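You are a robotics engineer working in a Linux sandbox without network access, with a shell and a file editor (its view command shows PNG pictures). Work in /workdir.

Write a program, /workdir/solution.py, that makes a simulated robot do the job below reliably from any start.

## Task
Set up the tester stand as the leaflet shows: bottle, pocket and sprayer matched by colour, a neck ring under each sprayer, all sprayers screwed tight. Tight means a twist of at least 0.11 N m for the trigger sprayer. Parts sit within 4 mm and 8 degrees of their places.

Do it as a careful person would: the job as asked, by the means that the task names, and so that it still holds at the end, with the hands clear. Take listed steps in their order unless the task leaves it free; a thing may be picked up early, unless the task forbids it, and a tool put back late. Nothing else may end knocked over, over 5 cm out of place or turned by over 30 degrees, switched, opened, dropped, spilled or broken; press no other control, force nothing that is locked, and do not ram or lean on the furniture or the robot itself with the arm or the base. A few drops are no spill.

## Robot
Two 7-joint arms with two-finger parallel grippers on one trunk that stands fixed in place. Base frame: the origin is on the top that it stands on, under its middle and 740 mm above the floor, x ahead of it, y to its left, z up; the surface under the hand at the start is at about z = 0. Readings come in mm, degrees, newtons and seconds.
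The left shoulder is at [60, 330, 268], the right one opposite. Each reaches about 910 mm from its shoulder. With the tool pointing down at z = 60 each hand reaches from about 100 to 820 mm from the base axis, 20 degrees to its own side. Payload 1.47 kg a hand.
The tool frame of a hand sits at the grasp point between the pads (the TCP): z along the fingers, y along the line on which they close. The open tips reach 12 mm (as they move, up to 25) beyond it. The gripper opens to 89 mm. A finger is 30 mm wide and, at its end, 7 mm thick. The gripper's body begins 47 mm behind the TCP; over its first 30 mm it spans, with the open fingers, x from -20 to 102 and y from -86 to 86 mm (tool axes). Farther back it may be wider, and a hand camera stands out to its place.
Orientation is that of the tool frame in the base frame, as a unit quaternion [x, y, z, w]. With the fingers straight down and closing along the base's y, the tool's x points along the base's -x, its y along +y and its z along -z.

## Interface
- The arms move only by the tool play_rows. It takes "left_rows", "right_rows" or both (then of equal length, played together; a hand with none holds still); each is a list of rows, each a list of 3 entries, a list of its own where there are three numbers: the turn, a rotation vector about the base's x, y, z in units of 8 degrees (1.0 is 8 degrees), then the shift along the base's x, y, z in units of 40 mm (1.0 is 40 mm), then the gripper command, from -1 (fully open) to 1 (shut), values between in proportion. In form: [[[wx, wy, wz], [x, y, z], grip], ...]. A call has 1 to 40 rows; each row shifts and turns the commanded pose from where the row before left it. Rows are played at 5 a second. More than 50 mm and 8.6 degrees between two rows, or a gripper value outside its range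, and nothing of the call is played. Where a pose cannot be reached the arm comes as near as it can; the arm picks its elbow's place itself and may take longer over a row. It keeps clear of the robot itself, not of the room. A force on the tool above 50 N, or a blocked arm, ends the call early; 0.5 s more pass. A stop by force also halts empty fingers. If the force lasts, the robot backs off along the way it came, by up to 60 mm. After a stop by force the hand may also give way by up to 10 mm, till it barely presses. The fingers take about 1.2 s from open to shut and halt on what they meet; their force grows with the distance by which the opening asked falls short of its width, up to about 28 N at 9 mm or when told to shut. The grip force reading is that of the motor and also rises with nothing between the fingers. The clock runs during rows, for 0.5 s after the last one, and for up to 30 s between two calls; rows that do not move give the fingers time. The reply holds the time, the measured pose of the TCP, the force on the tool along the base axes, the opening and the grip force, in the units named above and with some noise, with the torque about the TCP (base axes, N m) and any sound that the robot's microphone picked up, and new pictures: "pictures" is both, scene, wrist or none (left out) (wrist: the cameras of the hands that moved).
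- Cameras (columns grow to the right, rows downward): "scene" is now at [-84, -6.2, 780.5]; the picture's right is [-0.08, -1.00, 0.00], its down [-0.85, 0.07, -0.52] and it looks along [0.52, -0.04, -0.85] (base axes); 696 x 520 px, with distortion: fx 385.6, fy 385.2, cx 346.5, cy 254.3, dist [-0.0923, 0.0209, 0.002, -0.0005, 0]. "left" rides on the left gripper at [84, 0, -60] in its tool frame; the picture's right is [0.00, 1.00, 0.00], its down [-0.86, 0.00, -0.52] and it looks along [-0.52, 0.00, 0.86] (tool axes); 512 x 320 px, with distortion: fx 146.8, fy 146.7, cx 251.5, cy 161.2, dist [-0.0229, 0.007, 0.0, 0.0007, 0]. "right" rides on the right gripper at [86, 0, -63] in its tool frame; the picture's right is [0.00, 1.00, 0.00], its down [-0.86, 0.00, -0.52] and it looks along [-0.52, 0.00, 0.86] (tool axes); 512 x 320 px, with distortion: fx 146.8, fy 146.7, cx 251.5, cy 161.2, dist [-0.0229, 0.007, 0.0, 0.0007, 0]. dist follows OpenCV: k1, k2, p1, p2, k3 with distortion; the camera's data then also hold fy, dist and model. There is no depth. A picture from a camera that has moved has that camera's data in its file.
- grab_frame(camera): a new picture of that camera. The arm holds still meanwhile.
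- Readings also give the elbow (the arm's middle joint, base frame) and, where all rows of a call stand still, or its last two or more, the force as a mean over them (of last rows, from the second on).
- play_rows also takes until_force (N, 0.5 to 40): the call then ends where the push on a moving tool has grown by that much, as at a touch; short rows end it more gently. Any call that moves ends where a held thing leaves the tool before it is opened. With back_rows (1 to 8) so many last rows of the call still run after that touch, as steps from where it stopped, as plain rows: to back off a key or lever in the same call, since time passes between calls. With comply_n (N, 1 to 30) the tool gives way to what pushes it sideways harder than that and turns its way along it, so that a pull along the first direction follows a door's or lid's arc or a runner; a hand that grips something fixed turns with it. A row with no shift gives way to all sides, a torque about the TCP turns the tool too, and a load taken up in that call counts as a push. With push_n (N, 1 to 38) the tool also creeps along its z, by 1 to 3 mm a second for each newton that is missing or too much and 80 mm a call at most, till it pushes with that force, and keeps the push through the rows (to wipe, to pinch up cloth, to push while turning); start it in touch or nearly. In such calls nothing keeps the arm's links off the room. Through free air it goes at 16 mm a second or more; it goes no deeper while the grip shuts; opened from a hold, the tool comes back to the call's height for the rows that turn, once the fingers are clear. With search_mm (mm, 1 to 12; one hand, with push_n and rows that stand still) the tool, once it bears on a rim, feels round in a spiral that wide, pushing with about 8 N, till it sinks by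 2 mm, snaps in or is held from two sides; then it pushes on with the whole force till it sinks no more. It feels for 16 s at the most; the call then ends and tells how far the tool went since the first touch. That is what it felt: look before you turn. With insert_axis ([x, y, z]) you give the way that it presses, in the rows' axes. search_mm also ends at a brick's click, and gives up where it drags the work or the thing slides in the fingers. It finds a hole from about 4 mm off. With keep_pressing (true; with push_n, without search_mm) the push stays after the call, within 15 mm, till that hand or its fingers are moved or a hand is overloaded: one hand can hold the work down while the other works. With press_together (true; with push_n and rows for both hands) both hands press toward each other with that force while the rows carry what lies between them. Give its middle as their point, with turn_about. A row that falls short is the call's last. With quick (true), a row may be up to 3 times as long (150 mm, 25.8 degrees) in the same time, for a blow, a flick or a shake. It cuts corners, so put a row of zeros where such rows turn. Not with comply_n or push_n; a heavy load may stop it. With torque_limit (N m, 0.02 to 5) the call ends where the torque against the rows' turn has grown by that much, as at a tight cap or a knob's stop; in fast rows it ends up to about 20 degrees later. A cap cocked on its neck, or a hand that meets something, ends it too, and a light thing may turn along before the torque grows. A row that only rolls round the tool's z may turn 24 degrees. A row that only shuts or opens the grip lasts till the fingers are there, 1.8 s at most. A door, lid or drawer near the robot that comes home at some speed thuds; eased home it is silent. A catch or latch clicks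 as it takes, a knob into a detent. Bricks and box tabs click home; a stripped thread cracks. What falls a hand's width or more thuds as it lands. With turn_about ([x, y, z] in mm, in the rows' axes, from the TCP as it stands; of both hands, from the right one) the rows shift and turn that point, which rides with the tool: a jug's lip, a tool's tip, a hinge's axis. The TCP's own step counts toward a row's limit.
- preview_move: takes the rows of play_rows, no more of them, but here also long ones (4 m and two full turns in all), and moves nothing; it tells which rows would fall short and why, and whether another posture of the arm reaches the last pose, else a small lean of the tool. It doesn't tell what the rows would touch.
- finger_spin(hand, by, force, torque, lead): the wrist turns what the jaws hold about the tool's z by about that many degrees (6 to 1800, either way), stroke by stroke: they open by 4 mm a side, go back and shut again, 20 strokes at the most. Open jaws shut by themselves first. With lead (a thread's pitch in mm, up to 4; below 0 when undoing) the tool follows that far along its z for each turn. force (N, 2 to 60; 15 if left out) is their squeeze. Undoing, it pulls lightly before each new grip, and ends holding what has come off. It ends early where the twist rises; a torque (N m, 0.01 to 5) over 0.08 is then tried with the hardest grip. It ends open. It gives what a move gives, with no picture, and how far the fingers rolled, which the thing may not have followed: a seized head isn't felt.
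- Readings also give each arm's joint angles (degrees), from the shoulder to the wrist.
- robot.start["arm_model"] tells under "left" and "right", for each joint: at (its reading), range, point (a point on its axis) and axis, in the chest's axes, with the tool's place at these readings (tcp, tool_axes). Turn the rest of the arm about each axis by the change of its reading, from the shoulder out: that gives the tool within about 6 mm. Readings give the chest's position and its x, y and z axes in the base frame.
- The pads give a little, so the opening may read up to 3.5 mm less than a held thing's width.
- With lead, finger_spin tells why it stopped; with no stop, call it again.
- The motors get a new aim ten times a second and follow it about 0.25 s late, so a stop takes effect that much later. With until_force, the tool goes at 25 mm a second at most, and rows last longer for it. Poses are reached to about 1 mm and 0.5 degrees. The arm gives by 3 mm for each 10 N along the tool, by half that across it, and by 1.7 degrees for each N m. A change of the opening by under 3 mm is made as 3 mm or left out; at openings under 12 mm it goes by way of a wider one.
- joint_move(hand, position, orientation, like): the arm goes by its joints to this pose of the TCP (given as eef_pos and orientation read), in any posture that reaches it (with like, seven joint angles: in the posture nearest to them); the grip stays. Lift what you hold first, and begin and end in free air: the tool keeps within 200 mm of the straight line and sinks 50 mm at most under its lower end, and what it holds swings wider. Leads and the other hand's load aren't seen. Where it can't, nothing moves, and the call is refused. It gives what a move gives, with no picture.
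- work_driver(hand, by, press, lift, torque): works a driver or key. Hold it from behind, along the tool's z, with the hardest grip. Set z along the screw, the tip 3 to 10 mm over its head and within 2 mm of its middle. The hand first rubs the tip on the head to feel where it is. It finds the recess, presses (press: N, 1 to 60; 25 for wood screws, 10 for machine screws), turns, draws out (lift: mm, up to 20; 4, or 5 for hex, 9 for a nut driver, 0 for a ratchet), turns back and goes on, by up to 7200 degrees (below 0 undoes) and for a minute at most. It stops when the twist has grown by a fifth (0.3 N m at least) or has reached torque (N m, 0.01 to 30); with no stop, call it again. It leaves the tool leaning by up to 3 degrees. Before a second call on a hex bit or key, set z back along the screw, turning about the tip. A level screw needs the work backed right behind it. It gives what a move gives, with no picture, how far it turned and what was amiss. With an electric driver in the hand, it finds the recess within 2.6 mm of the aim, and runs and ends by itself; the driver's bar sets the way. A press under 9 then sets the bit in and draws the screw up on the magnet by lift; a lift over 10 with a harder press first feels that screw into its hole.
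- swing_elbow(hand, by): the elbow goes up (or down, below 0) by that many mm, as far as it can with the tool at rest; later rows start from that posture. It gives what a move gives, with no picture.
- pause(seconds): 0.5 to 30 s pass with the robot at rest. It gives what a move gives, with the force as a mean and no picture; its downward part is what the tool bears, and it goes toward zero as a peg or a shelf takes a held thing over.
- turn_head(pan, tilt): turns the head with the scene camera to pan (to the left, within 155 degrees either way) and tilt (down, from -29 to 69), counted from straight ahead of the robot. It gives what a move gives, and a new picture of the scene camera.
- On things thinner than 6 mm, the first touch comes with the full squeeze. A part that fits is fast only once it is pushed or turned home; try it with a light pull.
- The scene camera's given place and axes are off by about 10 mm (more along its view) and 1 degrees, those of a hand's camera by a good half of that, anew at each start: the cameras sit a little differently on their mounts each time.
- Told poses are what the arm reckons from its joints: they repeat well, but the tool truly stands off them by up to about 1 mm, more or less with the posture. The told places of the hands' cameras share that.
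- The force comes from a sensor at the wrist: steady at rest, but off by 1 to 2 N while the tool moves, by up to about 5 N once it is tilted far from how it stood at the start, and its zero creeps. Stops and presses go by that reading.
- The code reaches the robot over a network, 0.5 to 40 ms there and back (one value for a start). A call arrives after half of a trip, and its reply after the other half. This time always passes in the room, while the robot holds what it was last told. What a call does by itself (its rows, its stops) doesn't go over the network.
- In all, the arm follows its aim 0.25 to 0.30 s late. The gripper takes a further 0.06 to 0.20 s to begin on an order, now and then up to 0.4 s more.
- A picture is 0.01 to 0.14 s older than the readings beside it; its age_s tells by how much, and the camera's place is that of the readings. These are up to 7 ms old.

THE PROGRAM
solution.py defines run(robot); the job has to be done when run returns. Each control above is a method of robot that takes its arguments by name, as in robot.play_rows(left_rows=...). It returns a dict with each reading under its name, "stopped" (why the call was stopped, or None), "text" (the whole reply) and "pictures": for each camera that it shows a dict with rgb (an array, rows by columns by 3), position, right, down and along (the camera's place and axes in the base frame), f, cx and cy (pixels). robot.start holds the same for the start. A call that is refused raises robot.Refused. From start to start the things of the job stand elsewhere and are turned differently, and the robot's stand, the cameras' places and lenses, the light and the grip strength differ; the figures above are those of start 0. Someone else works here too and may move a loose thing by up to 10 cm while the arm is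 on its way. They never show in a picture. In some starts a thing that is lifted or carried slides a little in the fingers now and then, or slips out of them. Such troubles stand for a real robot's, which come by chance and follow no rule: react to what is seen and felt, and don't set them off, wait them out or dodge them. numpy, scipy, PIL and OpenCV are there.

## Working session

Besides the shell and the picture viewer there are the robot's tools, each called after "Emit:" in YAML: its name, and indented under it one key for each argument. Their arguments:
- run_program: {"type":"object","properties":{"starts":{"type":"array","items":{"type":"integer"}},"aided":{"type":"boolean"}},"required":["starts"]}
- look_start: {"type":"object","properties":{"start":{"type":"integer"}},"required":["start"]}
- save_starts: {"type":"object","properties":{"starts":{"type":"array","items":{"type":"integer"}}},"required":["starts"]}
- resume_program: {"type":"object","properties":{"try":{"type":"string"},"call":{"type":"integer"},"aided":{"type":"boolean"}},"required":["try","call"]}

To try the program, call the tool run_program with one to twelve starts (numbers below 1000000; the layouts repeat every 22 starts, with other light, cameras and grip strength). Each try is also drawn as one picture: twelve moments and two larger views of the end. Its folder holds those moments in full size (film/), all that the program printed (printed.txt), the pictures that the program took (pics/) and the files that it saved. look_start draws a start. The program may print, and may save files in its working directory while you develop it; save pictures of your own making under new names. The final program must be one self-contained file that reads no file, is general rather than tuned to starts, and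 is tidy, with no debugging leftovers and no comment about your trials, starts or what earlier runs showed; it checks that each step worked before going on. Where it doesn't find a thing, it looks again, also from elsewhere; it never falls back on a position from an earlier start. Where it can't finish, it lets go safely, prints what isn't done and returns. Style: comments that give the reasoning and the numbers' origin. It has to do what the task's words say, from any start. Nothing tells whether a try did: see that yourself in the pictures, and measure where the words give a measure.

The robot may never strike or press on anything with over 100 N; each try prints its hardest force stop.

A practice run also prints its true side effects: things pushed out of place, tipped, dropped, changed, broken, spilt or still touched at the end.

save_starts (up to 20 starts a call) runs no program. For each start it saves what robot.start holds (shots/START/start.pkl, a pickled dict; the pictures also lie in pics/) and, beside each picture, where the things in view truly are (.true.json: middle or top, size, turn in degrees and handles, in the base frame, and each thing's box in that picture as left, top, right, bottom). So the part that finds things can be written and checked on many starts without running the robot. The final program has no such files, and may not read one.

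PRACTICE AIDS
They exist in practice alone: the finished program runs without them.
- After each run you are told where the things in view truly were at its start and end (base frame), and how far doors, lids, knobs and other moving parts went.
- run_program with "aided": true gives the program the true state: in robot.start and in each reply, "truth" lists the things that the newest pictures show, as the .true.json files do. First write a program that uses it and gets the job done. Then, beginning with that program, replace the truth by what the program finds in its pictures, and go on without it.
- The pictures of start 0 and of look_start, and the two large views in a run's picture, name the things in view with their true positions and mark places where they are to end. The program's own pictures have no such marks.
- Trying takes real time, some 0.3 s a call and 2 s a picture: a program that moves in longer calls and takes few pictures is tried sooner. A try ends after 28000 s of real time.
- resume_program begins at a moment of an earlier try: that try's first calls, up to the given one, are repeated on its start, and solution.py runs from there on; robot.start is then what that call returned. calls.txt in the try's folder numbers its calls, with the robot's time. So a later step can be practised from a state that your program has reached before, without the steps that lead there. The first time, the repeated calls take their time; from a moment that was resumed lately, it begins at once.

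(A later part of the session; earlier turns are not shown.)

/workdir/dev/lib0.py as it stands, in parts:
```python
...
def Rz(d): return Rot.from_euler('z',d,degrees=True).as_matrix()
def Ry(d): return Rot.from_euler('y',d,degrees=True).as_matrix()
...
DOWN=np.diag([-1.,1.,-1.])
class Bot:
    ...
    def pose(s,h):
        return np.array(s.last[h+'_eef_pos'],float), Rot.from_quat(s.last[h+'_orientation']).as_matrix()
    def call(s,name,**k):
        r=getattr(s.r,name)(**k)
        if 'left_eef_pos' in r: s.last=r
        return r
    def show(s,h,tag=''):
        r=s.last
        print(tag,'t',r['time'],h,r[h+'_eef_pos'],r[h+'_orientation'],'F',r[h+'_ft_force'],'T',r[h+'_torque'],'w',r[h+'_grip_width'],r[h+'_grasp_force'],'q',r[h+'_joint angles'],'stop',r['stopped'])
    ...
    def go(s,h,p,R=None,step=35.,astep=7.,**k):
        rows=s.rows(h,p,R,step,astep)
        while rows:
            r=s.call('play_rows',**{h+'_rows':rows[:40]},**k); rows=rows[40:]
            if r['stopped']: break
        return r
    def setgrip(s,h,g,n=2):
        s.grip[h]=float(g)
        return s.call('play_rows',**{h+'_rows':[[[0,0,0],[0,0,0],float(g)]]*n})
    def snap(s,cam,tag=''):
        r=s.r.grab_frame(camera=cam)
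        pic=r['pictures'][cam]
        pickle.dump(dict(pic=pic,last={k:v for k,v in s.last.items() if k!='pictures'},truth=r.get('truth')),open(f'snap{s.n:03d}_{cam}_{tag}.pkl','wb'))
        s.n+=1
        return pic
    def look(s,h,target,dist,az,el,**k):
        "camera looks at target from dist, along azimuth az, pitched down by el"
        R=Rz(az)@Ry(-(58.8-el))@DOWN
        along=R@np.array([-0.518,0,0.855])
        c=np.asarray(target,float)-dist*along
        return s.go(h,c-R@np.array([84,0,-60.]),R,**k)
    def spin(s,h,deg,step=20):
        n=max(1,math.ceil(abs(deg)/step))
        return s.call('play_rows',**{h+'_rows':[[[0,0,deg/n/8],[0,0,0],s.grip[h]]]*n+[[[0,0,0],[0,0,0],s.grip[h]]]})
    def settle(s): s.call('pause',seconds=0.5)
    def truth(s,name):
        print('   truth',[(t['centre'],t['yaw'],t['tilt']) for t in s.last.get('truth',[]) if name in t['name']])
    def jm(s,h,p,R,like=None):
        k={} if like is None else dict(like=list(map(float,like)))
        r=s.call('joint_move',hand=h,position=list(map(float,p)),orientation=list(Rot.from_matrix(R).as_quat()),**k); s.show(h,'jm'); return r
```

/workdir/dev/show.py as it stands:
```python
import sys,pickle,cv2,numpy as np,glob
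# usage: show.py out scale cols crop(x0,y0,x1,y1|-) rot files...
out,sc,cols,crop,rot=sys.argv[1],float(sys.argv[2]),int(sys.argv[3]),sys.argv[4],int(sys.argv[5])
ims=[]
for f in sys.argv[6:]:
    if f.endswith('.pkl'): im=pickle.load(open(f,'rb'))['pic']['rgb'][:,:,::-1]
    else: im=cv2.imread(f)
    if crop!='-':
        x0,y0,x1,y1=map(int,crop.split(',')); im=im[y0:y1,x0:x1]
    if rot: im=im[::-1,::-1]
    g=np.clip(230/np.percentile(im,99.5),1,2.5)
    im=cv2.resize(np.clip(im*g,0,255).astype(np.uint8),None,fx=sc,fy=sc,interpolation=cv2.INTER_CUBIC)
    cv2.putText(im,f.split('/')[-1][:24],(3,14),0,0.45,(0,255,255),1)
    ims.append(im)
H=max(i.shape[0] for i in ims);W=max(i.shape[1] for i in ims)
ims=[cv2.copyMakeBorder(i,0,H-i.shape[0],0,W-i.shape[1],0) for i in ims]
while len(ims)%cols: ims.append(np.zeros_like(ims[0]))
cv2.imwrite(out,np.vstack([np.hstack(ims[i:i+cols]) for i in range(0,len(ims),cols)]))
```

```bash
cd /workdir; R=runs/006_start20; cut -c1-420 $R/printed.txt | head -16;  python3 dev/show.py v/a.png 1.0 4 60,0,460,300 1 $R/snap*
```

```text
 t 115.3 left [459.7, -7.3, 189.1] [0.713, -0.701, 0.002, 0.002] F [0.0, -1.0, 0.8] T [-0.16, 0.03, 0.01] w 22.7 27.9 q [98.9, 26.3, -67.5, 107.6, 27.2, 64.2, -67.9] stop stopped in row 2 (left hand): the force on the tool changed by as much as was asked; the commanded pose now lies on the row's line, as far along as the tool got
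   truth [([403.0, 251.0, 80.0], 62.0, 0), ([459.0, -7.0, 118.0], 91.0, 0), ([326.0, 266.0, 80.0], -100.0, 0), ([310.0, 386.0, 80.0], 47.0, 0)]
   truth [([403.0, 251.0, 80.0], 62.0, 0), ([459.0, -8.0, 118.0], 91.0, 0), ([326.0, 266.0, 80.0], -100.0, 0), ([310.0, 386.0, 80.0], 47.0, 0)]
   truth [([403.0, 251.0, 80.0], 62.0, 0), ([459.0, -8.0, 118.0], 91.0, 0), ([326.0, 266.0, 80.0], -100.0, 0), ([310.0, 386.0, 80.0], 47.0, 0)]
 t 131.8 right [233.9, -125.8, 24.0] [0.173, 0.985, -0.002, 0.001] F [-0.3, -0.1, -0.2] T [0.01, -0.04, 0.02] w 59.9 0.1 q [81.6, -11.7, -37.6, 169.0, -20.0, 21.6, -96.8] stop None
 t 133.5 right [234.0, -125.8, 24.2] [0.173, 0.985, -0.002, 0.001] F [0.1, 0.0, 0.5] T [0.06, -0.01, 0.02] w 39.5 21.7 q [81.5, -11.8, -37.6, 169.0, -20.1, 21.6, -96.8] stop None
   truth [([234.0, -126.0, 284.0], 42.0, 0), ([253.0, -256.0, 9.0], 77.0, 0), ([322.0, -137.0, 9.0], -58.0, 0), ([146.0, -267.0, 9.0], -51.0, 0)]
jm t 143.5 left [400.2, 250.2, 399.6] [0.615, 0.617, -0.347, 0.349] F [0.0, 0.6, 0.0] T [0.0, -0.02, 0.01] w 54.0 0.0 q [97.4, 32.4, -136.9, 122.5, 66.3, 123.8, 54.6] stop None
 t 147.1 left [400.5, 52.3, 430.3] [0.632, 0.629, -0.323, 0.318] F [-0.1, 0.1, 0.1] T [0.05, -0.04, 0.02] w 54.0 0.1 q [110.7, 53.2, -133.3, 121.4, 89.5, 120.0, 78.8] stop None
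 t 154.4 right [396.0, 31.4, 359.8] [0.593, 0.799, 0.101, 0.008] F [0.0, -0.3, 1.4] T [0.18, 0.07, 0.04] w 39.5 21.9 q [82.3, -7.9, -32.7, 105.8, -4.7, 69.3, -56.2] stop stopped in row 1 (right hand): the force on the tool changed by as much as was asked (hand on the other arm); the commanded pose now lies on the row's line, as far along as the tool got
   truth [([398.0, 33.0, 345.0], -13.0, 12), ([253.0, -256.0, 9.0], 77.0, 0), ([322.0, -137.0, 9.0], -58.0, 0), ([146.0, -267.0, 9.0], -51.0, 0)]
   truth [([348.0, -93.0, 18.0], 68.0, 100), ([253.0, -256.0, 9.0], 77.0, 0), ([318.0, -142.0, 9.0], -59.0, 0), ([146.0, -267.0, 9.0], -51.0, 0)]
 t 166.0 right [430.6, -281.0, 171.6] [0.003, 1.0, -0.003, 0.01] F [-0.3, -0.2, -0.4] T [0.03, -0.03, 0.03] w 57.7 0.0 q [74.8, -33.5, -62.2, 140.6, -34.9, 60.5, -144.1] stop None
 t 168.0 right [430.3, -280.4, 171.7] [0.003, 1.0, -0.003, 0.01] F [-0.2, -0.2, -0.4] T [0.04, -0.01, 0.03] w 26.0 28.0 q [74.9, -33.5, -62.1, 140.7, -34.9, 60.5, -144.0] stop None
   truth [([422.0, -279.0, 254.0], -90.0, 0), ([445.0, -130.0, 18.0], 177.0, 94), ([415.0, -424.0, 15.0], -131.0, 90), ([422.0, -220.0, 96.0], -90.0, 0)]
 t 177.4 left [399.8, 31.2, 430.7] [0.63, 0.632, -0.319, 0.319] F [-0.3, 0.0, 0.4] T [0.09, -0.05, 0.04] w 53.5 0.1 q [112.9, 54.1, -132.4, 121.0, 91.2, 117.5, 81.4] stop None
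```

View /workdir/v/a.png

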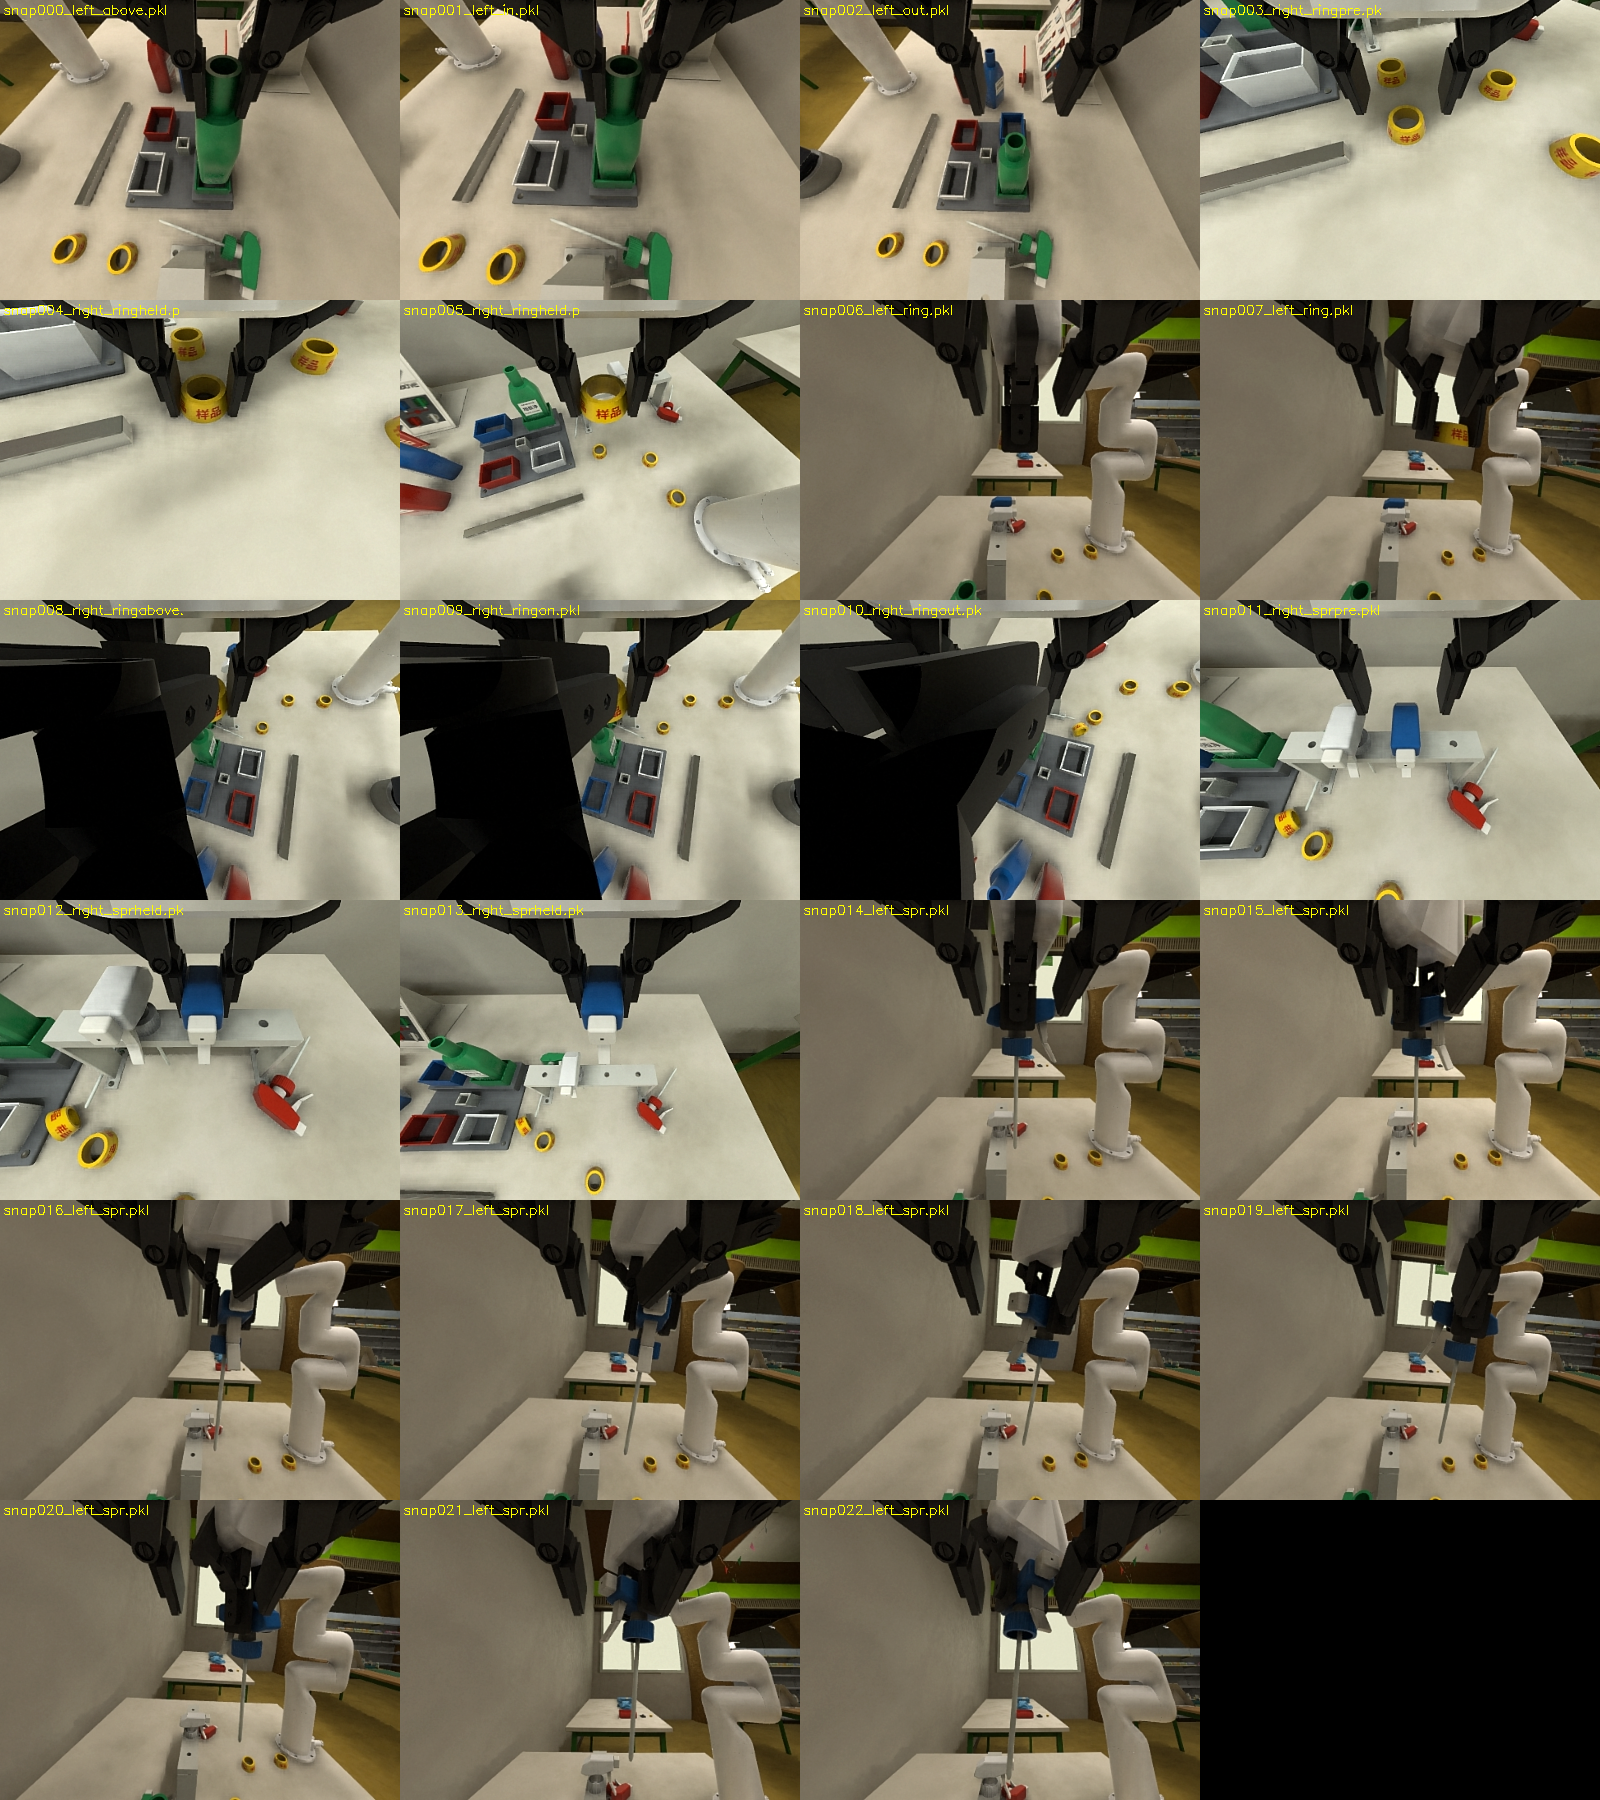

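```bash
cd /workdir; cat > dev/e4.py <<'EOF'
def run(robot):
    b=Bot(robot); b.grip['left']=1
    b.go('left',[459.2,-6.4,380],Rz(90.85)@DOWN)
    b.go('left',[459.2,-6.4,232])
    b.go('left',[459.2,-6.4,170],until_force=6); b.show('left')
    b.setgrip('left',-0.2)
    b.go('left',[459.2,-6.4,330])
    b.go('left',[400,400,400])
    # sprayer views
    b.go('right',[400,-400,330],Rz(-20)@DOWN)
    b.look('right',[405,-430,15],200,-90,75); b.settle(); b.show('right'); b.snap('right','red')
    b.go('right',[400,-430,300])
    b.look('right',[385,-430,15],170,-20,65); b.settle(); b.show('right'); b.snap('right','red')
    b.go('right',[380,-430,300])
    b.go('right',[400,-450,300],Rz(-180)@DOWN) if 0 else None
    b.go('right',[430,-300,330],Rz(-90)@DOWN)
    b.look('right',[425,-220,155],170,-90,40); b.settle(); b.show('right'); b.snap('right','rack')
    b.go('right',[430,-300,330],Rz(-90)@DOWN)
    b.go('right',[430,-300,330],Rz(-180)@DOWN)
    b.look('right',[425,-250,155],170,-180,40); b.settle(); b.show('right'); b.snap('right','rack')
    b.go('right',[430,-300,330],Rz(-180)@DOWN)
    b.go('right',[430,-400,330],Rz(-270)@DOWN)
    b.look('right',[425,-280,150],150,-270,25); b.settle(); b.show('right'); b.snap('right','rack')
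    b.go('right',[430,-350,330],Rz(-270)@DOWN)
    b.go('right',[430,-300,330],Rz(-140)@DOWN)
    # ring
    b.go('right',[234,-126,250],Rz(-20)@DOWN); b.setgrip('right',-0.35)
    b.go('right',[234,-126,60])
    b.go('right',[234,-126,26],until_force=6); b.show('right')
    b.setgrip('right',0.3,3); b.show('right')
    b.go('right',[234,-126,300])
    b.go('right',[459.2,-7.5,300]);b.go('right',[459.2,-7.5,230]); b.settle(); b.snap('right','ringabove');b.settle(); b.truth('ring')
    b.go('right',[459.2,-7.5,170],until_force=4); b.show('right'); b.snap('right','ringon'); b.settle(); b.truth('ring')
    b.setgrip('right',-0.3); b.go('right',[459.2,-7.5,280]); b.snap('right','ringout'); b.settle(); b.truth('ring')
    # sprayer
    b.go('right',[430,-280,280],DOWN); b.go('right',[430,-280,215])
    b.go('right',[430,-280,176],until_force=6); b.show('right')
    b.setgrip('right',1,3); b.show('right')
    b.go('right',[430,-280,390],step=25); b.settle(); b.snap('right','sprheld'); b.settle(); b.truth('sprayer')
    b.go('right',[459.2,-7.5,390]); b.settle(); b.snap('right','sprabove')
    b.jm('left',[459,300,330],Rz(-90)@Ry(-58.8)@DOWN)
    b.look('left',[459,-7.5,215],260,-90,10); b.settle(); b.show('left'); b.snap('left','spr'); b.settle(); b.truth('sprayer')
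    b.go('right',[459.2,-7.5,270],until_force=4); b.show('right'); b.snap('left','spr')
    b.go('right',[459.2,-7.5,200],step=5,until_force=4); b.show('right'); b.snap('left','spr'); b.settle(); b.truth('sprayer');b.truth('bottle')
EOF
cat dev/lib0.py dev/e4.py > solution.py
```

```text
(no output)
```

Emit:
resume_program:
  try: "runs/005_start20"
  call: 73
  aided: true

```text
start 20: the program ran to its end; ended at 216 s after 70 calls; force stops 0; side effects: ts sprayer blue is still touched; picture: runs/007_start20/film.png
truly, at the start (base frame, mm): spray bottle middle [403.0, 251.0, 80.0], turned 62.0 degrees; neck ring middle [234.0, -126.0, 9.0], turned 41.0 degrees; spray bottle middle [350.0, 547.0, 80.0], turned 48.0 degrees; neck ring middle [253.0, -256.0, 9.0], turned 77.0 degrees; spray bottle middle [326.0, 266.0, 80.0], turned -100.0 degrees; neck ring middle [322.0, -137.0, 9.0], turned -58.0 degrees; spray bottle middle [310.0, 386.0, 80.0], turned 47.0 degrees; neck ring middle [146.0, -267.0, 9.0], turned -51.0 degrees; square post middle [228.0, 60.0, 8.0], turned -101.0 degrees; tester sign middle [494.0, 357.0, 45.0], turned -93.0 degrees; trigger sprayer middle [422.0, -280.0, 96.0], turned -90.0 degrees; trigger sprayer middle [449.0, -116.0, 18.0], turned 163.0 degrees; trigger sprayer middle [415.0, -424.0, 15.0], turned -131.0 degrees; trigger sprayer middle [422.0, -220.0, 96.0], turned -90.0 degrees
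truly, at the end (base frame, mm): spray bottle middle [403.0, 251.0, 80.0], turned 62.0 degrees; neck ring middle [460.0, -8.0, 173.0], turned 44.0 degrees; spray bottle middle [459.0, -7.0, 118.0], turned 89.0 degrees; neck ring middle [253.0, -256.0, 9.0], turned 77.0 degrees; spray bottle middle [326.0, 266.0, 80.0], turned -100.0 degrees; neck ring middle [322.0, -137.0, 9.0], turned -58.0 degrees; spray bottle middle [310.0, 386.0, 80.0], turned 47.0 degrees; neck ring middle [146.0, -267.0, 9.0], turned -51.0 degrees; square post middle [228.0, 60.0, 8.0], turned -101.0 degrees; tester sign middle [494.0, 357.0, 45.0], turned -93.0 degrees; trigger sprayer middle [451.0, -7.0, 167.0], turned -90.0 degrees; trigger sprayer middle [449.0, -116.0, 18.0], turned 163.0 degrees; trigger sprayer middle [415.0, -424.0, 15.0], turned -131.0 degrees; trigger sprayer middle [422.0, -220.0, 96.0], turned -90.0 degrees; leaflet middle [655.0, 459.0, 133.0], turned -92.0 degrees
, ([322.0, -137.0, 9.0], -58.0, 0), ([146.0, -267.0, 9.0], -51.0, 0)]
 t 181.7 right [459.3, -7.6, 191.1] [0.172, 0.985, -0.003, 0.0] F [0.4, -0.2, 0.2] T [0.03, 0.07, 0.02] w 38.4 16.1 q [94.4, 19.9, -61.5, 109.8, 19.6, 62.2, -135.3] stop stopped in row 2 (right hand): the force on the tool changed by as much as was asked; the commanded pose now lies on the row's line, as far along as the tool got
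   truth [([460.0, -8.0, 173.0], 44.0, 0), ([253.0, -256.0, 9.0], 77.0, 0), ([322.0, -137.0, 9.0], -58.0, 0), ([146.0, -267.0, 9.0], -51.0, 0)]
   truth [([460.0, -8.0, 173.0], 44.0, 0), ([253.0, -256.0, 9.0], 77.0, 0), ([322.0, -137.0, 9.0], -58.0, 0), ([146.0, -267.0, 9.0], -51.0, 0)]
 t 191.7 right [430.1, -280.7, 176.2] [-0.001, 1.0, 0.001, 0.0] F [-0.1, 0.0, -0.1] T [0.0, -0.01, 0.02] w 57.7 0.0 q [81.4, -40.6, -66.2, 138.6, -40.4, 66.7, -139.9] stop None
 t 193.7 right [430.1, -280.7, 176.1] [-0.001, 1.0, 0.0, 0.0] F [-0.1, -0.3, 0.0] T [0.02, -0.01, 0.03] w 26.0 28.2 q [81.4, -40.6, -66.2, 138.6, -40.4, 66.7, -139.9] stop None
   truth [([422.0, -279.0, 310.0], -90.0, 0), ([449.0, -116.0, 18.0], 163.0, 94), ([415.0, -424.0, 15.0], -131.0, 90), ([422.0, -220.0, 96.0], -90.0, 0)]
jm t 204.4 left [459.7, 300.2, 330.3] [0.615, 0.616, -0.348, 0.348] F [-0.1, 0.0, 0.2] T [0.08, -0.04, 0.03] w 54.0 0.0 q [-25.6, -4.7, 0.2, 119.0, 51.3, 97.0, 56.2] stop None
 t 207.0 left [458.2, 148.0, 283.9] [0.644, 0.645, -0.29, 0.292] F [-0.1, -0.2, 0.2] T [0.1, -0.03, 0.01] w 54.0 0.1 q [-13.9, -12.5, 15.1, 130.8, 55.8, 72.0, 67.3] stop None
   truth [([452.0, -7.0, 309.0], -90.0, 0), ([449.0, -116.0, 18.0], 163.0, 94), ([415.0, -424.0, 15.0], -131.0, 90), ([422.0, -220.0, 96.0], -90.0, 0)]
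 t 213.4 right [458.7, -7.5, 268.9] [-0.001, 1.0, 0.0, 0.0] F [-0.2, 0.0, -0.2] T [-0.01, -0.03, 0.02] w 26.0 27.7 q [97.6, 14.8, -65.4, 101.5, 14.1, 72.7, -151.4] stop None
 t 215.3 right [459.1, -8.3, 247.4] [-0.001, 1.0, 0.0, 0.0] F [-0.1, -0.2, 0.8] T [0.01, 0.08, 0.01] w 26.0 27.8 q [97.9, 16.3, -65.8, 104.2, 15.9, 69.7, -152.7] stop stopped in row 6 (right hand): the force on the tool changed by as much as was asked; the commanded pose now lies on the row's line, as far along as the tool got
   truth [([451.0, -7.0, 167.0], -90.0, 0), ([449.0, -116.0, 18.0], 163.0, 94), ([415.0, -424.0, 15.0], -131.0, 90), ([422.0, -220.0, 96.0], -90.0, 0)]
   truth [([403.0, 251.0, 80.0], 62.0, 0), ([459.0, -7.0, 118.0], 89.0, 0), ([326.0, 266.0, 80.0], -100.0, 0), ([310.0, 386.0, 80.0], 47.0, 0)]
```

```bash
cd /workdir; R=runs/007_start20; ls $R | tr '\n' ' '; tail -1 $R/calls.txt; grep -v truth $R/printed.txt | cut -c1-180 | head -9;  python3 dev/show.py v/a.png 3 3 170,60,345,260 1 $R/snap00[0-4]* $R/snap012*
```

```text
calls.txt film film.png pics printed.txt snap000_right_red.pkl snap001_right_red.pkl snap002_right_rack.pkl snap003_right_rack.pkl snap004_right_rack.pkl snap005_right_ringabove.pkl snap006_right_ringon.pkl snap007_right_ringout.pkl snap008_right_sprheld.pkl snap009_right_sprabove.pkl snap010_left_spr.pkl snap011_left_spr.pkl snap012_left_spr.pkl solution.py 143 216.3 s pause
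 t 114.3 left [459.0, -7.0, 189.3] [0.713, -0.701, 0.003, 0.003] F [-0.1, -0.9, 0.8] T [-0.16, 0.0, 0.01] w 22.7 27.9 q [98.3, 25.4, -66.6, 107.9, 26.5, 63.7, -67.5] stop stopped i
 t 125.6 right [405.4, -441.4, 127.2] [0.699, 0.702, 0.097, -0.101] F [-0.3, -0.3, -0.2] T [0.05, -0.03, 0.01] w 88.8 0.0 q [61.1, -53.8, -80.9, 139.1, -41.7, 65.2, -79.9] stop Non
 t 131.1 right [389.9, -432.2, 99.5] [0.175, 0.983, 0.011, -0.054] F [-0.1, -0.2, 0.0] T [0.04, -0.01, 0.03] w 88.8 0.2 q [70.2, -63.8, -80.4, 141.2, -61.0, 79.4, -130.3] stop None
 t 138.2 right [425.2, -189.2, 234.0] [0.696, 0.699, -0.115, 0.115] F [0.3, -0.3, -0.1] T [0.03, 0.05, 0.01] w 88.8 0.0 q [69.0, -10.1, -36.4, 124.1, -22.3, 75.9, -49.1] stop None
 t 147.0 right [455.7, -249.9, 234.6] [0.987, 0.0, -0.162, -0.001] F [0.4, 0.0, -0.1] T [0.01, 0.06, 0.03] w 88.8 0.0 q [44.3, 2.8, -35.4, 111.3, 4.5, 84.9, 7.5] stop None
 t 154.1 right [425.5, -312.9, 209.8] [-0.676, 0.678, 0.205, 0.205] F [0.0, -0.7, -0.2] T [0.11, 0.0, 0.03] w 88.8 0.1 q [30.5, -18.4, -43.3, 138.1, 22.9, 64.1, 67.9] stop None
 t 169.3 right [233.8, -125.7, 26.3] [0.172, 0.985, -0.003, 0.0] F [0.2, -0.2, 0.0] T [0.03, 0.04, 0.03] w 59.9 0.0 q [95.7, -15.4, -54.8, 168.1, -31.8, 24.6, -88.8] stop None
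 t 171.1 right [233.7, -125.8, 26.3] [0.172, 0.985, -0.003, 0.0] F [0.2, -0.4, 0.0] T [0.06, 0.04, 0.02] w 39.2 20.3 q [95.7, -15.5, -54.7, 168.1, -31.8, 24.6, -88.8] stop None
 t 181.7 right [459.3, -7.6, 191.1] [0.172, 0.985, -0.003, 0.0] F [0.4, -0.2, 0.2] T [0.03, 0.07, 0.02] w 38.4 16.1 q [94.4, 19.9, -61.5, 109.8, 19.6, 62.2, -135.3] stop stopped in
```

View /workdir/v/a.png

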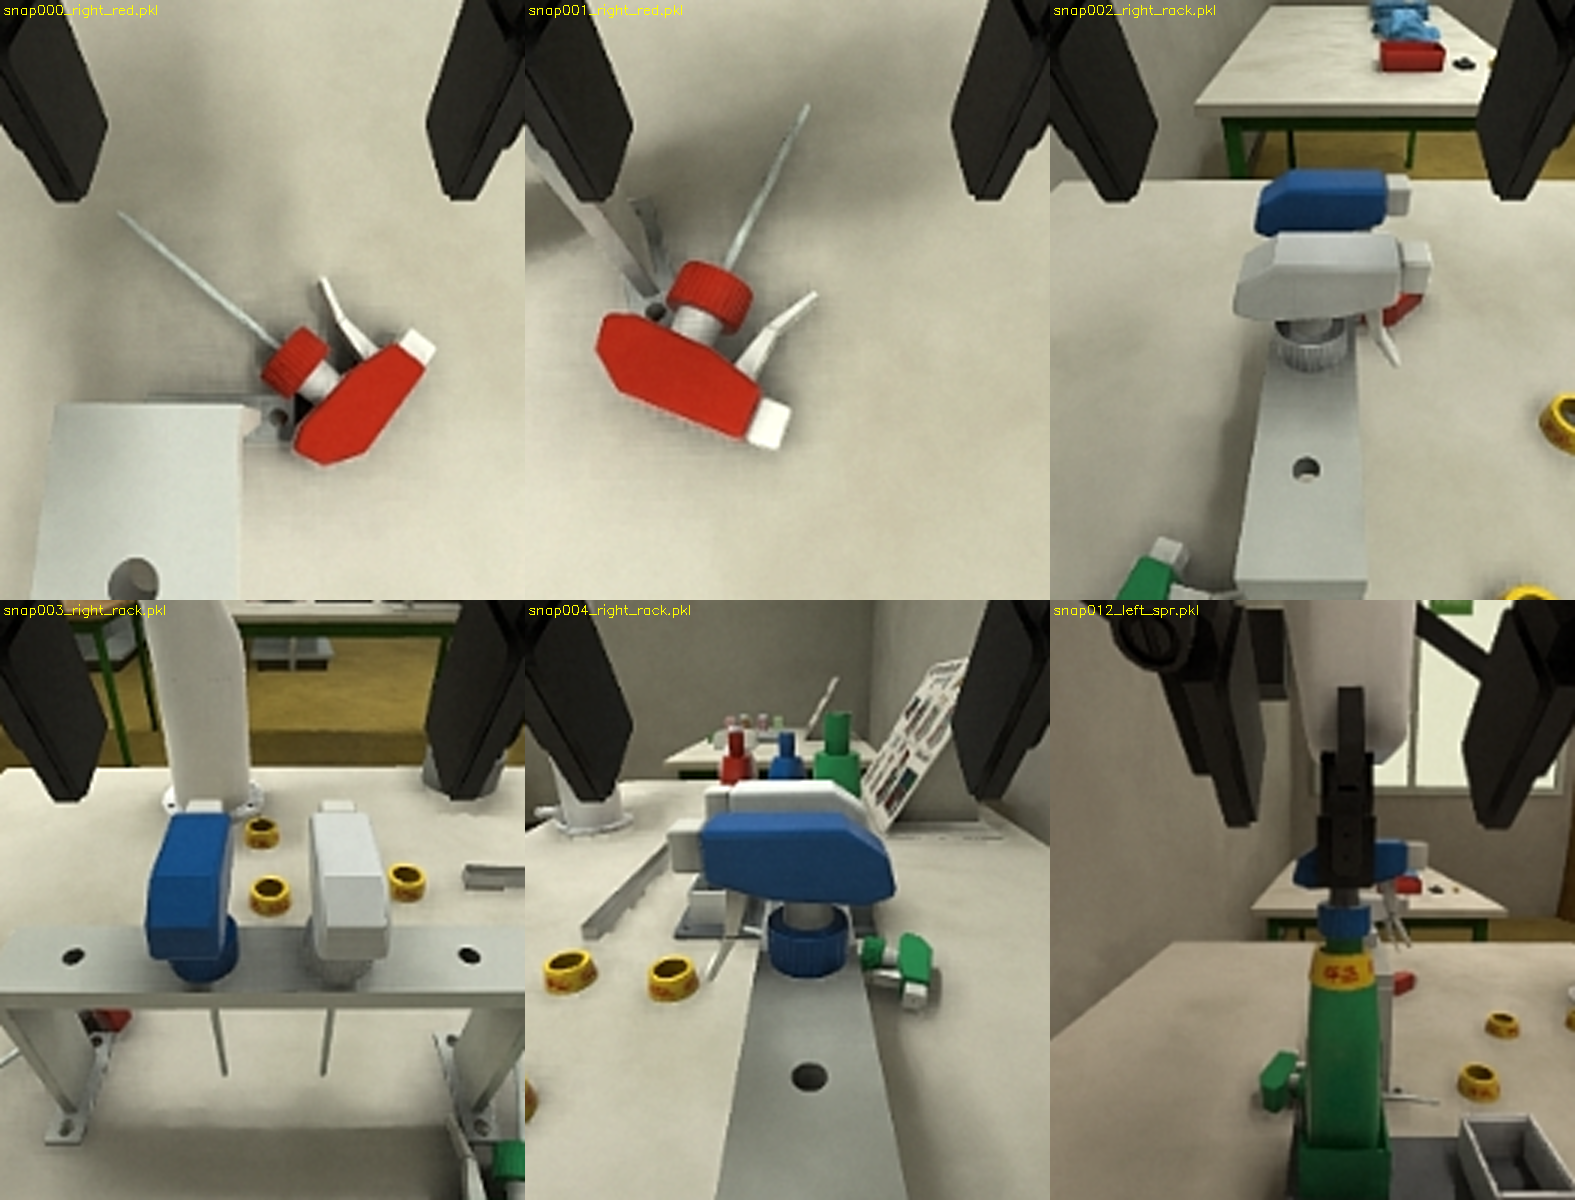

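```bash
cd /workdir; cat >> dev/lib0.py <<'EOF'
    def brief(s,h,tag=''):
        r=s.last; p,R=s.pose(h); yaw=np.degrees(np.arctan2(-R[1,0],-R[0,0]))
        tr=[(t['centre'],t['yaw'],t['tilt']) for t in r.get('truth',[]) if t['name'] in s.watch and np.hypot(*(np.array(t['centre'][:2])-p[:2]))<s.near]
        print(tag,r['time'],p,'yaw %.1f'%yaw,'F',r[h+'_ft_force'],'T',r[h+'_torque'],'w',r[h+'_grip_width'],'q7',r[h+'_joint angles'][6],tr,(r['stopped'] or '')[:150],r.get('sound',''))
    watch=('trigger sprayer','spray bottle'); near=40
EOF
cat > dev/e5.py <<'EOF'
def run(robot):
    b=Bot(robot); b.grip['right']=1
    b.go('left',[458,300,350]); b.snap('right')
    Z=[[0,0,0],[0,0,0],1]
    def turn(total,n):
        for i in range(n):
            r=b.call('play_rows',right_rows=[[[0,0,-total/n/3/8],[0,0,0],1]]*3,push_n=5,torque_limit=0.15); b.brief('right')
            if r['stopped']: print(r['text']); return True
    r=b.call('play_rows',right_rows=[Z]*5,push_n=5); b.brief('right'); print([l for l in r['text'].split('\n') if not l.startswith(('left','right_','chest'))])
    for k in range(5):
        if turn(180,6): break
        b.setgrip('right',-0.1); b.brief('right','open')
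        p,R=b.pose('right'); b.go('right',p+[0,0,35]); b.spin('right',180); p2,R2=b.pose('right'); b.go('right',[459.2,-7.5,p[2]]); b.setgrip('right',1); b.brief('right','shut')
    b.settle(); b.brief('right'); b.snap('right')
EOF
cat dev/lib0.py dev/e5.py > solution.py
```

```text
(no output)
```

Emit:
resume_program:
  try: "runs/007_start20"
  call: 143
  aided: true

```text
start 20: the program ran to its end; ended at 294 s after 60 calls; force stops 0; side effects: ts sprayer blue is still touched; picture: runs/008_start20/film.png
truly, at the start (base frame, mm): spray bottle middle [403.0, 251.0, 80.0], turned 62.0 degrees; neck ring middle [234.0, -126.0, 9.0], turned 41.0 degrees; spray bottle middle [350.0, 547.0, 80.0], turned 48.0 degrees; neck ring middle [253.0, -256.0, 9.0], turned 77.0 degrees; spray bottle middle [326.0, 266.0, 80.0], turned -100.0 degrees; neck ring middle [322.0, -137.0, 9.0], turned -58.0 degrees; spray bottle middle [310.0, 386.0, 80.0], turned 47.0 degrees; neck ring middle [146.0, -267.0, 9.0], turned -51.0 degrees; square post middle [228.0, 60.0, 8.0], turned -101.0 degrees; tester sign middle [494.0, 357.0, 45.0], turned -93.0 degrees; trigger sprayer middle [422.0, -280.0, 96.0], turned -90.0 degrees; trigger sprayer middle [449.0, -116.0, 18.0], turned 163.0 degrees; trigger sprayer middle [415.0, -424.0, 15.0], turned -131.0 degrees; trigger sprayer middle [422.0, -220.0, 96.0], turned -90.0 degrees
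truly, at the end (base frame, mm): spray bottle middle [403.0, 251.0, 80.0], turned 62.0 degrees; neck ring middle [459.0, -7.0, 173.0], turned 39.0 degrees; spray bottle middle [458.0, -7.0, 118.0], turned 88.0 degrees; neck ring middle [253.0, -256.0, 9.0], turned 77.0 degrees; spray bottle middle [326.0, 266.0, 80.0], turned -100.0 degrees; neck ring middle [322.0, -137.0, 9.0], turned -58.0 degrees; spray bottle middle [310.0, 386.0, 80.0], turned 47.0 degrees; neck ring middle [146.0, -267.0, 9.0], turned -51.0 degrees; square post middle [228.0, 60.0, 8.0], turned -101.0 degrees; tester sign middle [494.0, 357.0, 45.0], turned -93.0 degrees; trigger sprayer middle [466.0, -7.0, 159.0], turned 90.0 degrees; trigger sprayer middle [449.0, -116.0, 18.0], turned 163.0 degrees; trigger sprayer middle [415.0, -424.0, 15.0], turned -131.0 degrees; trigger sprayer middle [422.0, -220.0, 96.0], turned -90.0 degrees; leaflet middle [655.0, 459.0, 133.0], turned -92.0 degrees
 162.0], 30.0, 0)]  
 267.3 [459.8  -7.4 240.1] yaw -90.0 F [-1.5, -2.4, 5.2] T [-0.25, 0.11, 0.05] w 26.0 q7 -57.3 [([459.0, -7.0, 118.0], 88.0, 0), ([459.0, -15.0, 162.0], 0.0, 0)]  
 268.5 [459.4  -7.3 239.8] yaw -120.2 F [-2.0, -1.7, 5.4] T [-0.14, 0.26, 0.05] w 26.0 q7 -27.3 [([459.0, -7.0, 118.0], 88.0, 0), ([455.0, -14.0, 161.0], -30.0, 0)]  
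 269.7 [459.1  -7.4 239.5] yaw -149.8 F [-2.0, -1.4, 4.1] T [-0.11, 0.17, 0.04] w 26.0 q7 2.1 [([459.0, -7.0, 118.0], 88.0, 0), ([452.0, -11.0, 161.0], -60.0, 0)]  
 270.9 [459.2  -7.3 239.3] yaw -179.9 F [-1.8, -1.8, 6.0] T [-0.2, 0.33, 0.04] w 26.0 q7 31.7 [([459.0, -7.0, 118.0], 88.0, 0), ([451.0, -7.0, 161.0], -90.0, 0)]  
open 272.7 [458.9  -7.1 239.3] yaw 180.0 F [0.0, -0.2, -0.2] T [0.03, 0.0, 0.02] w 48.7 q7 31.8 [([458.0, -7.0, 118.0], 88.0, 0), ([450.0, -7.0, 161.0], -90.0, 0)]  
shut 278.3 [458.5  -7.  239.6] yaw -0.2 F [0.1, -0.4, 1.0] T [0.02, -0.01, 0.02] w 26.0 q7 -144.7 [([458.0, -7.0, 118.0], 88.0, 0), ([450.0, -7.0, 161.0], -90.0, 0)]  
 279.4 [459.   -7.3 239.4] yaw -29.8 F [-1.2, -1.6, 4.8] T [-0.06, 0.04, 0.05] w 26.0 q7 -115.4 [([458.0, -7.0, 118.0], 87.0, 0), ([451.0, -3.0, 161.0], -120.0, 0)]  
 280.6 [459.4  -7.8 239.2] yaw -59.8 F [-0.8, -1.0, 3.1] T [-0.06, 0.07, 0.05] w 26.0 q7 -85.4 [([459.0, -7.0, 118.0], 88.0, 0), ([455.0, 0.0, 160.0], -150.0, 0)]  
 281.8 [459.2  -7.9 238.9] yaw -90.0 F [-1.3, -1.8, 5.1] T [-0.05, 0.05, 0.05] w 26.0 q7 -55.4 [([459.0, -7.0, 118.0], 88.0, 0), ([459.0, 1.0, 160.0], -180.0, 0)]  
 282.9 [459.5  -8.  238.7] yaw -119.7 F [-0.5, -1.5, 3.1] T [-0.03, 0.07, 0.05] w 26.0 q7 -25.9 [([459.0, -7.0, 118.0], 88.0, 0), ([463.0, 0.0, 160.0], 150.0, 0)]  
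 284.1 [459.4  -7.8 238.4] yaw -150.0 F [-0.8, -1.4, 4.9] T [-0.11, 0.13, 0.06] w 26.0 q7 4.1 [([459.0, -7.0, 118.0], 88.0, 0), ([466.0, -3.0, 160.0], 120.0, 0)]  
 285.2 [459.1  -7.6 238.2] yaw 179.9 F [-1.1, -1.6, 5.1] T [-0.1, 0.1, 0.05] w 26.0 q7 34.1 [([459.0, -7.0, 118.0], 88.0, 0), ([467.0, -7.0, 159.0], 90.0, 0)]  
open 287.2 [458.9  -7.6 238.1] yaw 179.9 F [0.1, -0.4, -0.2] T [0.05, 0.01, 0.03] w 48.7 q7 34.2 [([458.0, -7.0, 118.0], 88.0, 0), ([466.0, -7.0, 159.0], 90.0, 0)]  
shut 293.2 [458.8  -7.4 237.8] yaw -0.0 F [-0.2, -0.2, 0.1] T [0.02, -0.03, 0.03] w 26.0 q7 -144.0 [([458.0, -7.0, 118.0], 88.0, 0), ([466.0, -7.0, 159.0], 90.0, 0)]  
 294.2 [458.9  -7.4 237.8] yaw -0.0 F [-0.2, -0.1, -0.1] T [0.0, -0.03, 0.03] w 26.0 q7 -144.0 [([458.0, -7.0, 118.0], 88.0, 0), ([466.0, -7.0, 159.0], 90.0, 0)]
```

```bash
cd /workdir; R=runs/008_start20; cut -c1-190 $R/printed.txt | head -24; tail -1 $R/calls.txt; cat > dev/e6.py <<'EOF'
def run(robot):
    b=Bot(robot); b.grip['right']=1
    def turn(total,n,lim=0.2):
        for i in range(n):
            r=b.call('play_rows',right_rows=[[[0,0,-total/n/3/8],[0,0,0],1]]*3,push_n=4,torque_limit=lim); b.brief('right')
            if r['stopped']: print(r['stopped']); return True
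    turn(150,5); turn(60,15)
    b.settle(); b.brief('right'); b.snap('right')
    b.setgrip('right',-0.1); b.brief('right','open')
EOF
cat dev/lib0.py dev/e6.py > solution.py
```

```text
 220.4 [459.4  -7.6 245.8] yaw 0.0 F [-1.9, -1.5, 5.6] T [-0.01, 0.13, 0.02] w 26.0 q7 -152.6 [([459.0, -7.0, 118.0], 91.0, 0), ([451.0, -7.0, 167.0], -90.0, 0)]  
['time: 220.4', "right joints allow a turn about the tool's z of: [360.0, -20.0]", 'head pan, tilt: [7.1, 62.7]']
 221.6 [459.6  -7.7 245.7] yaw -29.8 F [-1.8, -2.3, 6.5] T [-0.04, 0.19, 0.05] w 26.0 q7 -124.3 [([459.0, -7.0, 118.0], 90.0, 0), ([452.0, -3.0, 167.0], -120.0, 0)]  
 222.8 [459.8  -8.  245.4] yaw -60.1 F [-1.6, -1.3, 5.7] T [-0.03, 0.08, 0.05] w 26.0 q7 -96.1 [([459.0, -7.0, 118.0], 89.0, 0), ([455.0, 0.0, 166.0], -150.0, 0)]  
 223.9 [458.8  -7.2 245.2] yaw -90.0 F [-1.5, -1.3, 4.2] T [-0.1, 0.16, 0.05] w 26.0 q7 -68.5 [([459.0, -7.0, 118.0], 89.0, 0), ([459.0, 1.0, 166.0], -180.0, 0)]  
 225.1 [459.1  -7.6 245. ] yaw -119.7 F [-1.0, -0.4, 3.3] T [0.04, 0.12, 0.05] w 26.0 q7 -42.0 [([459.0, -7.0, 118.0], 89.0, 0), ([463.0, 0.0, 166.0], 150.0, 0)]  
 226.3 [458.8  -7.3 244.7] yaw -150.0 F [-1.6, -1.4, 3.9] T [-0.05, 0.23, 0.04] w 26.0 q7 -15.0 [([459.0, -7.0, 118.0], 89.0, 0), ([466.0, -3.0, 166.0], 120.0, 0)]  
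 227.5 [459.2  -7.9 244.5] yaw -179.8 F [-1.0, 0.0, 3.8] T [-0.07, 0.15, 0.05] w 26.0 q7 11.5 [([459.0, -7.0, 118.0], 89.0, 0), ([467.0, -7.0, 165.0], 90.0, 0)]  
open 229.4 [459.1  -8.  244.4] yaw -179.8 F [0.1, -0.2, -0.1] T [0.02, 0.01, 0.02] w 48.7 q7 11.5 [([458.0, -7.0, 118.0], 89.0, 0), ([466.0, -7.0, 165.0], 90.0, 0)]  
shut 235.2 [459.9  -7.9 245.3] yaw -0.0 F [-0.2, 0.0, -0.2] T [0.0, -0.02, 0.02] w 26.0 q7 -149.8 [([458.0, -8.0, 118.0], 89.0, 0), ([466.0, -8.0, 165.0], 90.0, 0)]  
 236.4 [460.1  -8.2 245.1] yaw -29.9 F [-1.4, -0.7, 5.5] T [-0.13, 0.03, 0.05] w 26.0 q7 -120.8 [([459.0, -7.0, 118.0], 88.0, 0), ([466.0, -11.0, 165.0], 60.0, 0)]  
 237.6 [460.   -8.2 244.9] yaw -59.8 F [-0.8, -1.4, 4.3] T [-0.1, 0.1, 0.04] w 26.0 q7 -91.9 [([459.0, -7.0, 118.0], 88.0, 0), ([463.0, -14.0, 165.0], 30.0, 0)]  
 238.9 [459.4  -8.1 244.6] yaw -90.2 F [-1.4, -1.6, 4.3] T [-0.12, 0.14, 0.05] w 26.0 q7 -63.0 [([459.0, -7.0, 118.0], 88.0, 0), ([459.0, -15.0, 165.0], 0.0, 0)]  
 240.1 [459.   -8.4 244.2] yaw -120.2 F [-1.5, -1.2, 4.1] T [-0.03, 0.19, 0.04] w 26.0 q7 -34.6 [([459.0, -7.0, 118.0], 88.0, 0), ([455.0, -14.0, 164.0], -30.0, 0)]  
 241.2 [458.9  -8.3 244. ] yaw -149.8 F [-2.0, -1.0, 3.3] T [-0.01, 0.24, 0.04] w 26.0 q7 -7.3 [([459.0, -7.0, 118.0], 88.0, 0), ([452.0, -11.0, 164.0], -60.0, 0)]  
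 242.4 [458.9  -7.8 243.7] yaw 179.9 F [-2.2, -0.5, 2.7] T [-0.06, 0.24, 0.04] w 26.0 q7 19.8 [([459.0, -7.0, 118.0], 88.0, 1), ([451.0, -7.0, 164.0], -90.0, 0)]  
open 243.7 [459.2  -8.1 242.8] yaw 179.9 F [0.0, -0.3, -0.1] T [0.03, 0.0, 0.02] w 48.7 q7 19.9 [([458.0, -7.0, 118.0], 88.0, 0), ([451.0, -7.0, 164.0], -90.0, 0)]  
shut 249.3 [459.2  -7.6 242.3] yaw -0.2 F [-0.1, 0.2, -0.2] T [0.0, -0.01, 0.02] w 26.0 q7 -147.9 [([458.0, -7.0, 118.0], 88.0, 0), ([450.0, -7.0, 164.0], -90.0, 0)]  
 250.5 [460.   -7.3 242.3] yaw -29.7 F [-1.7, -2.3, 6.2] T [-0.13, 0.11, 0.05] w 26.0 q7 -119.1 [([458.0, -7.0, 118.0], 88.0, 0), ([452.0, -3.0, 164.0], -120.0, 0)]  
 251.6 [459.9  -7.5 242. ] yaw -59.9 F [-1.0, -1.8, 4.2] T [-0.16, 0.06, 0.04] w 26.0 q7 -89.5 [([459.0, -7.0, 118.0], 88.0, 0), ([455.0, 0.0, 163.0], -150.0, 0)]  
 252.8 [459.3  -7.2 241.8] yaw -90.1 F [-2.2, -2.4, 6.2] T [-0.21, 0.28, 0.04] w 26.0 q7 -59.7 [([459.0, -7.0, 118.0], 88.0, 1), ([459.0, 1.0, 163.0], -180.0, 0)]  
 253.9 [459.   -8.1 241.3] yaw -119.8 F [-2.5, -1.9, 6.0] T [-0.23, 0.24, 0.04] w 26.0 q7 -30.9 [([459.0, -7.0, 118.0], 88.0, 0), ([463.0, 0.0, 163.0], 150.0, 0)]  
 255.1 [459.1  -7.5 241.2] yaw -149.9 F [-1.8, -1.7, 4.2] T [-0.07, 0.21, 0.04] w 26.0 q7 -2.0 [([459.0, -7.0, 118.0], 89.0, 0), ([466.0, -3.0, 163.0], 120.0, 0)]  
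 256.2 [459.1  -7.4 240.9] yaw -179.8 F [-2.7, -1.2, 4.0] T [-0.05, 0.28, 0.04] w 26.0 q7 26.4 [([459.0, -7.0, 118.0], 89.0, 0), ([467.0, -7.0, 162.0], 90.0, 0)]  
203 294.2 s grab_frame
```

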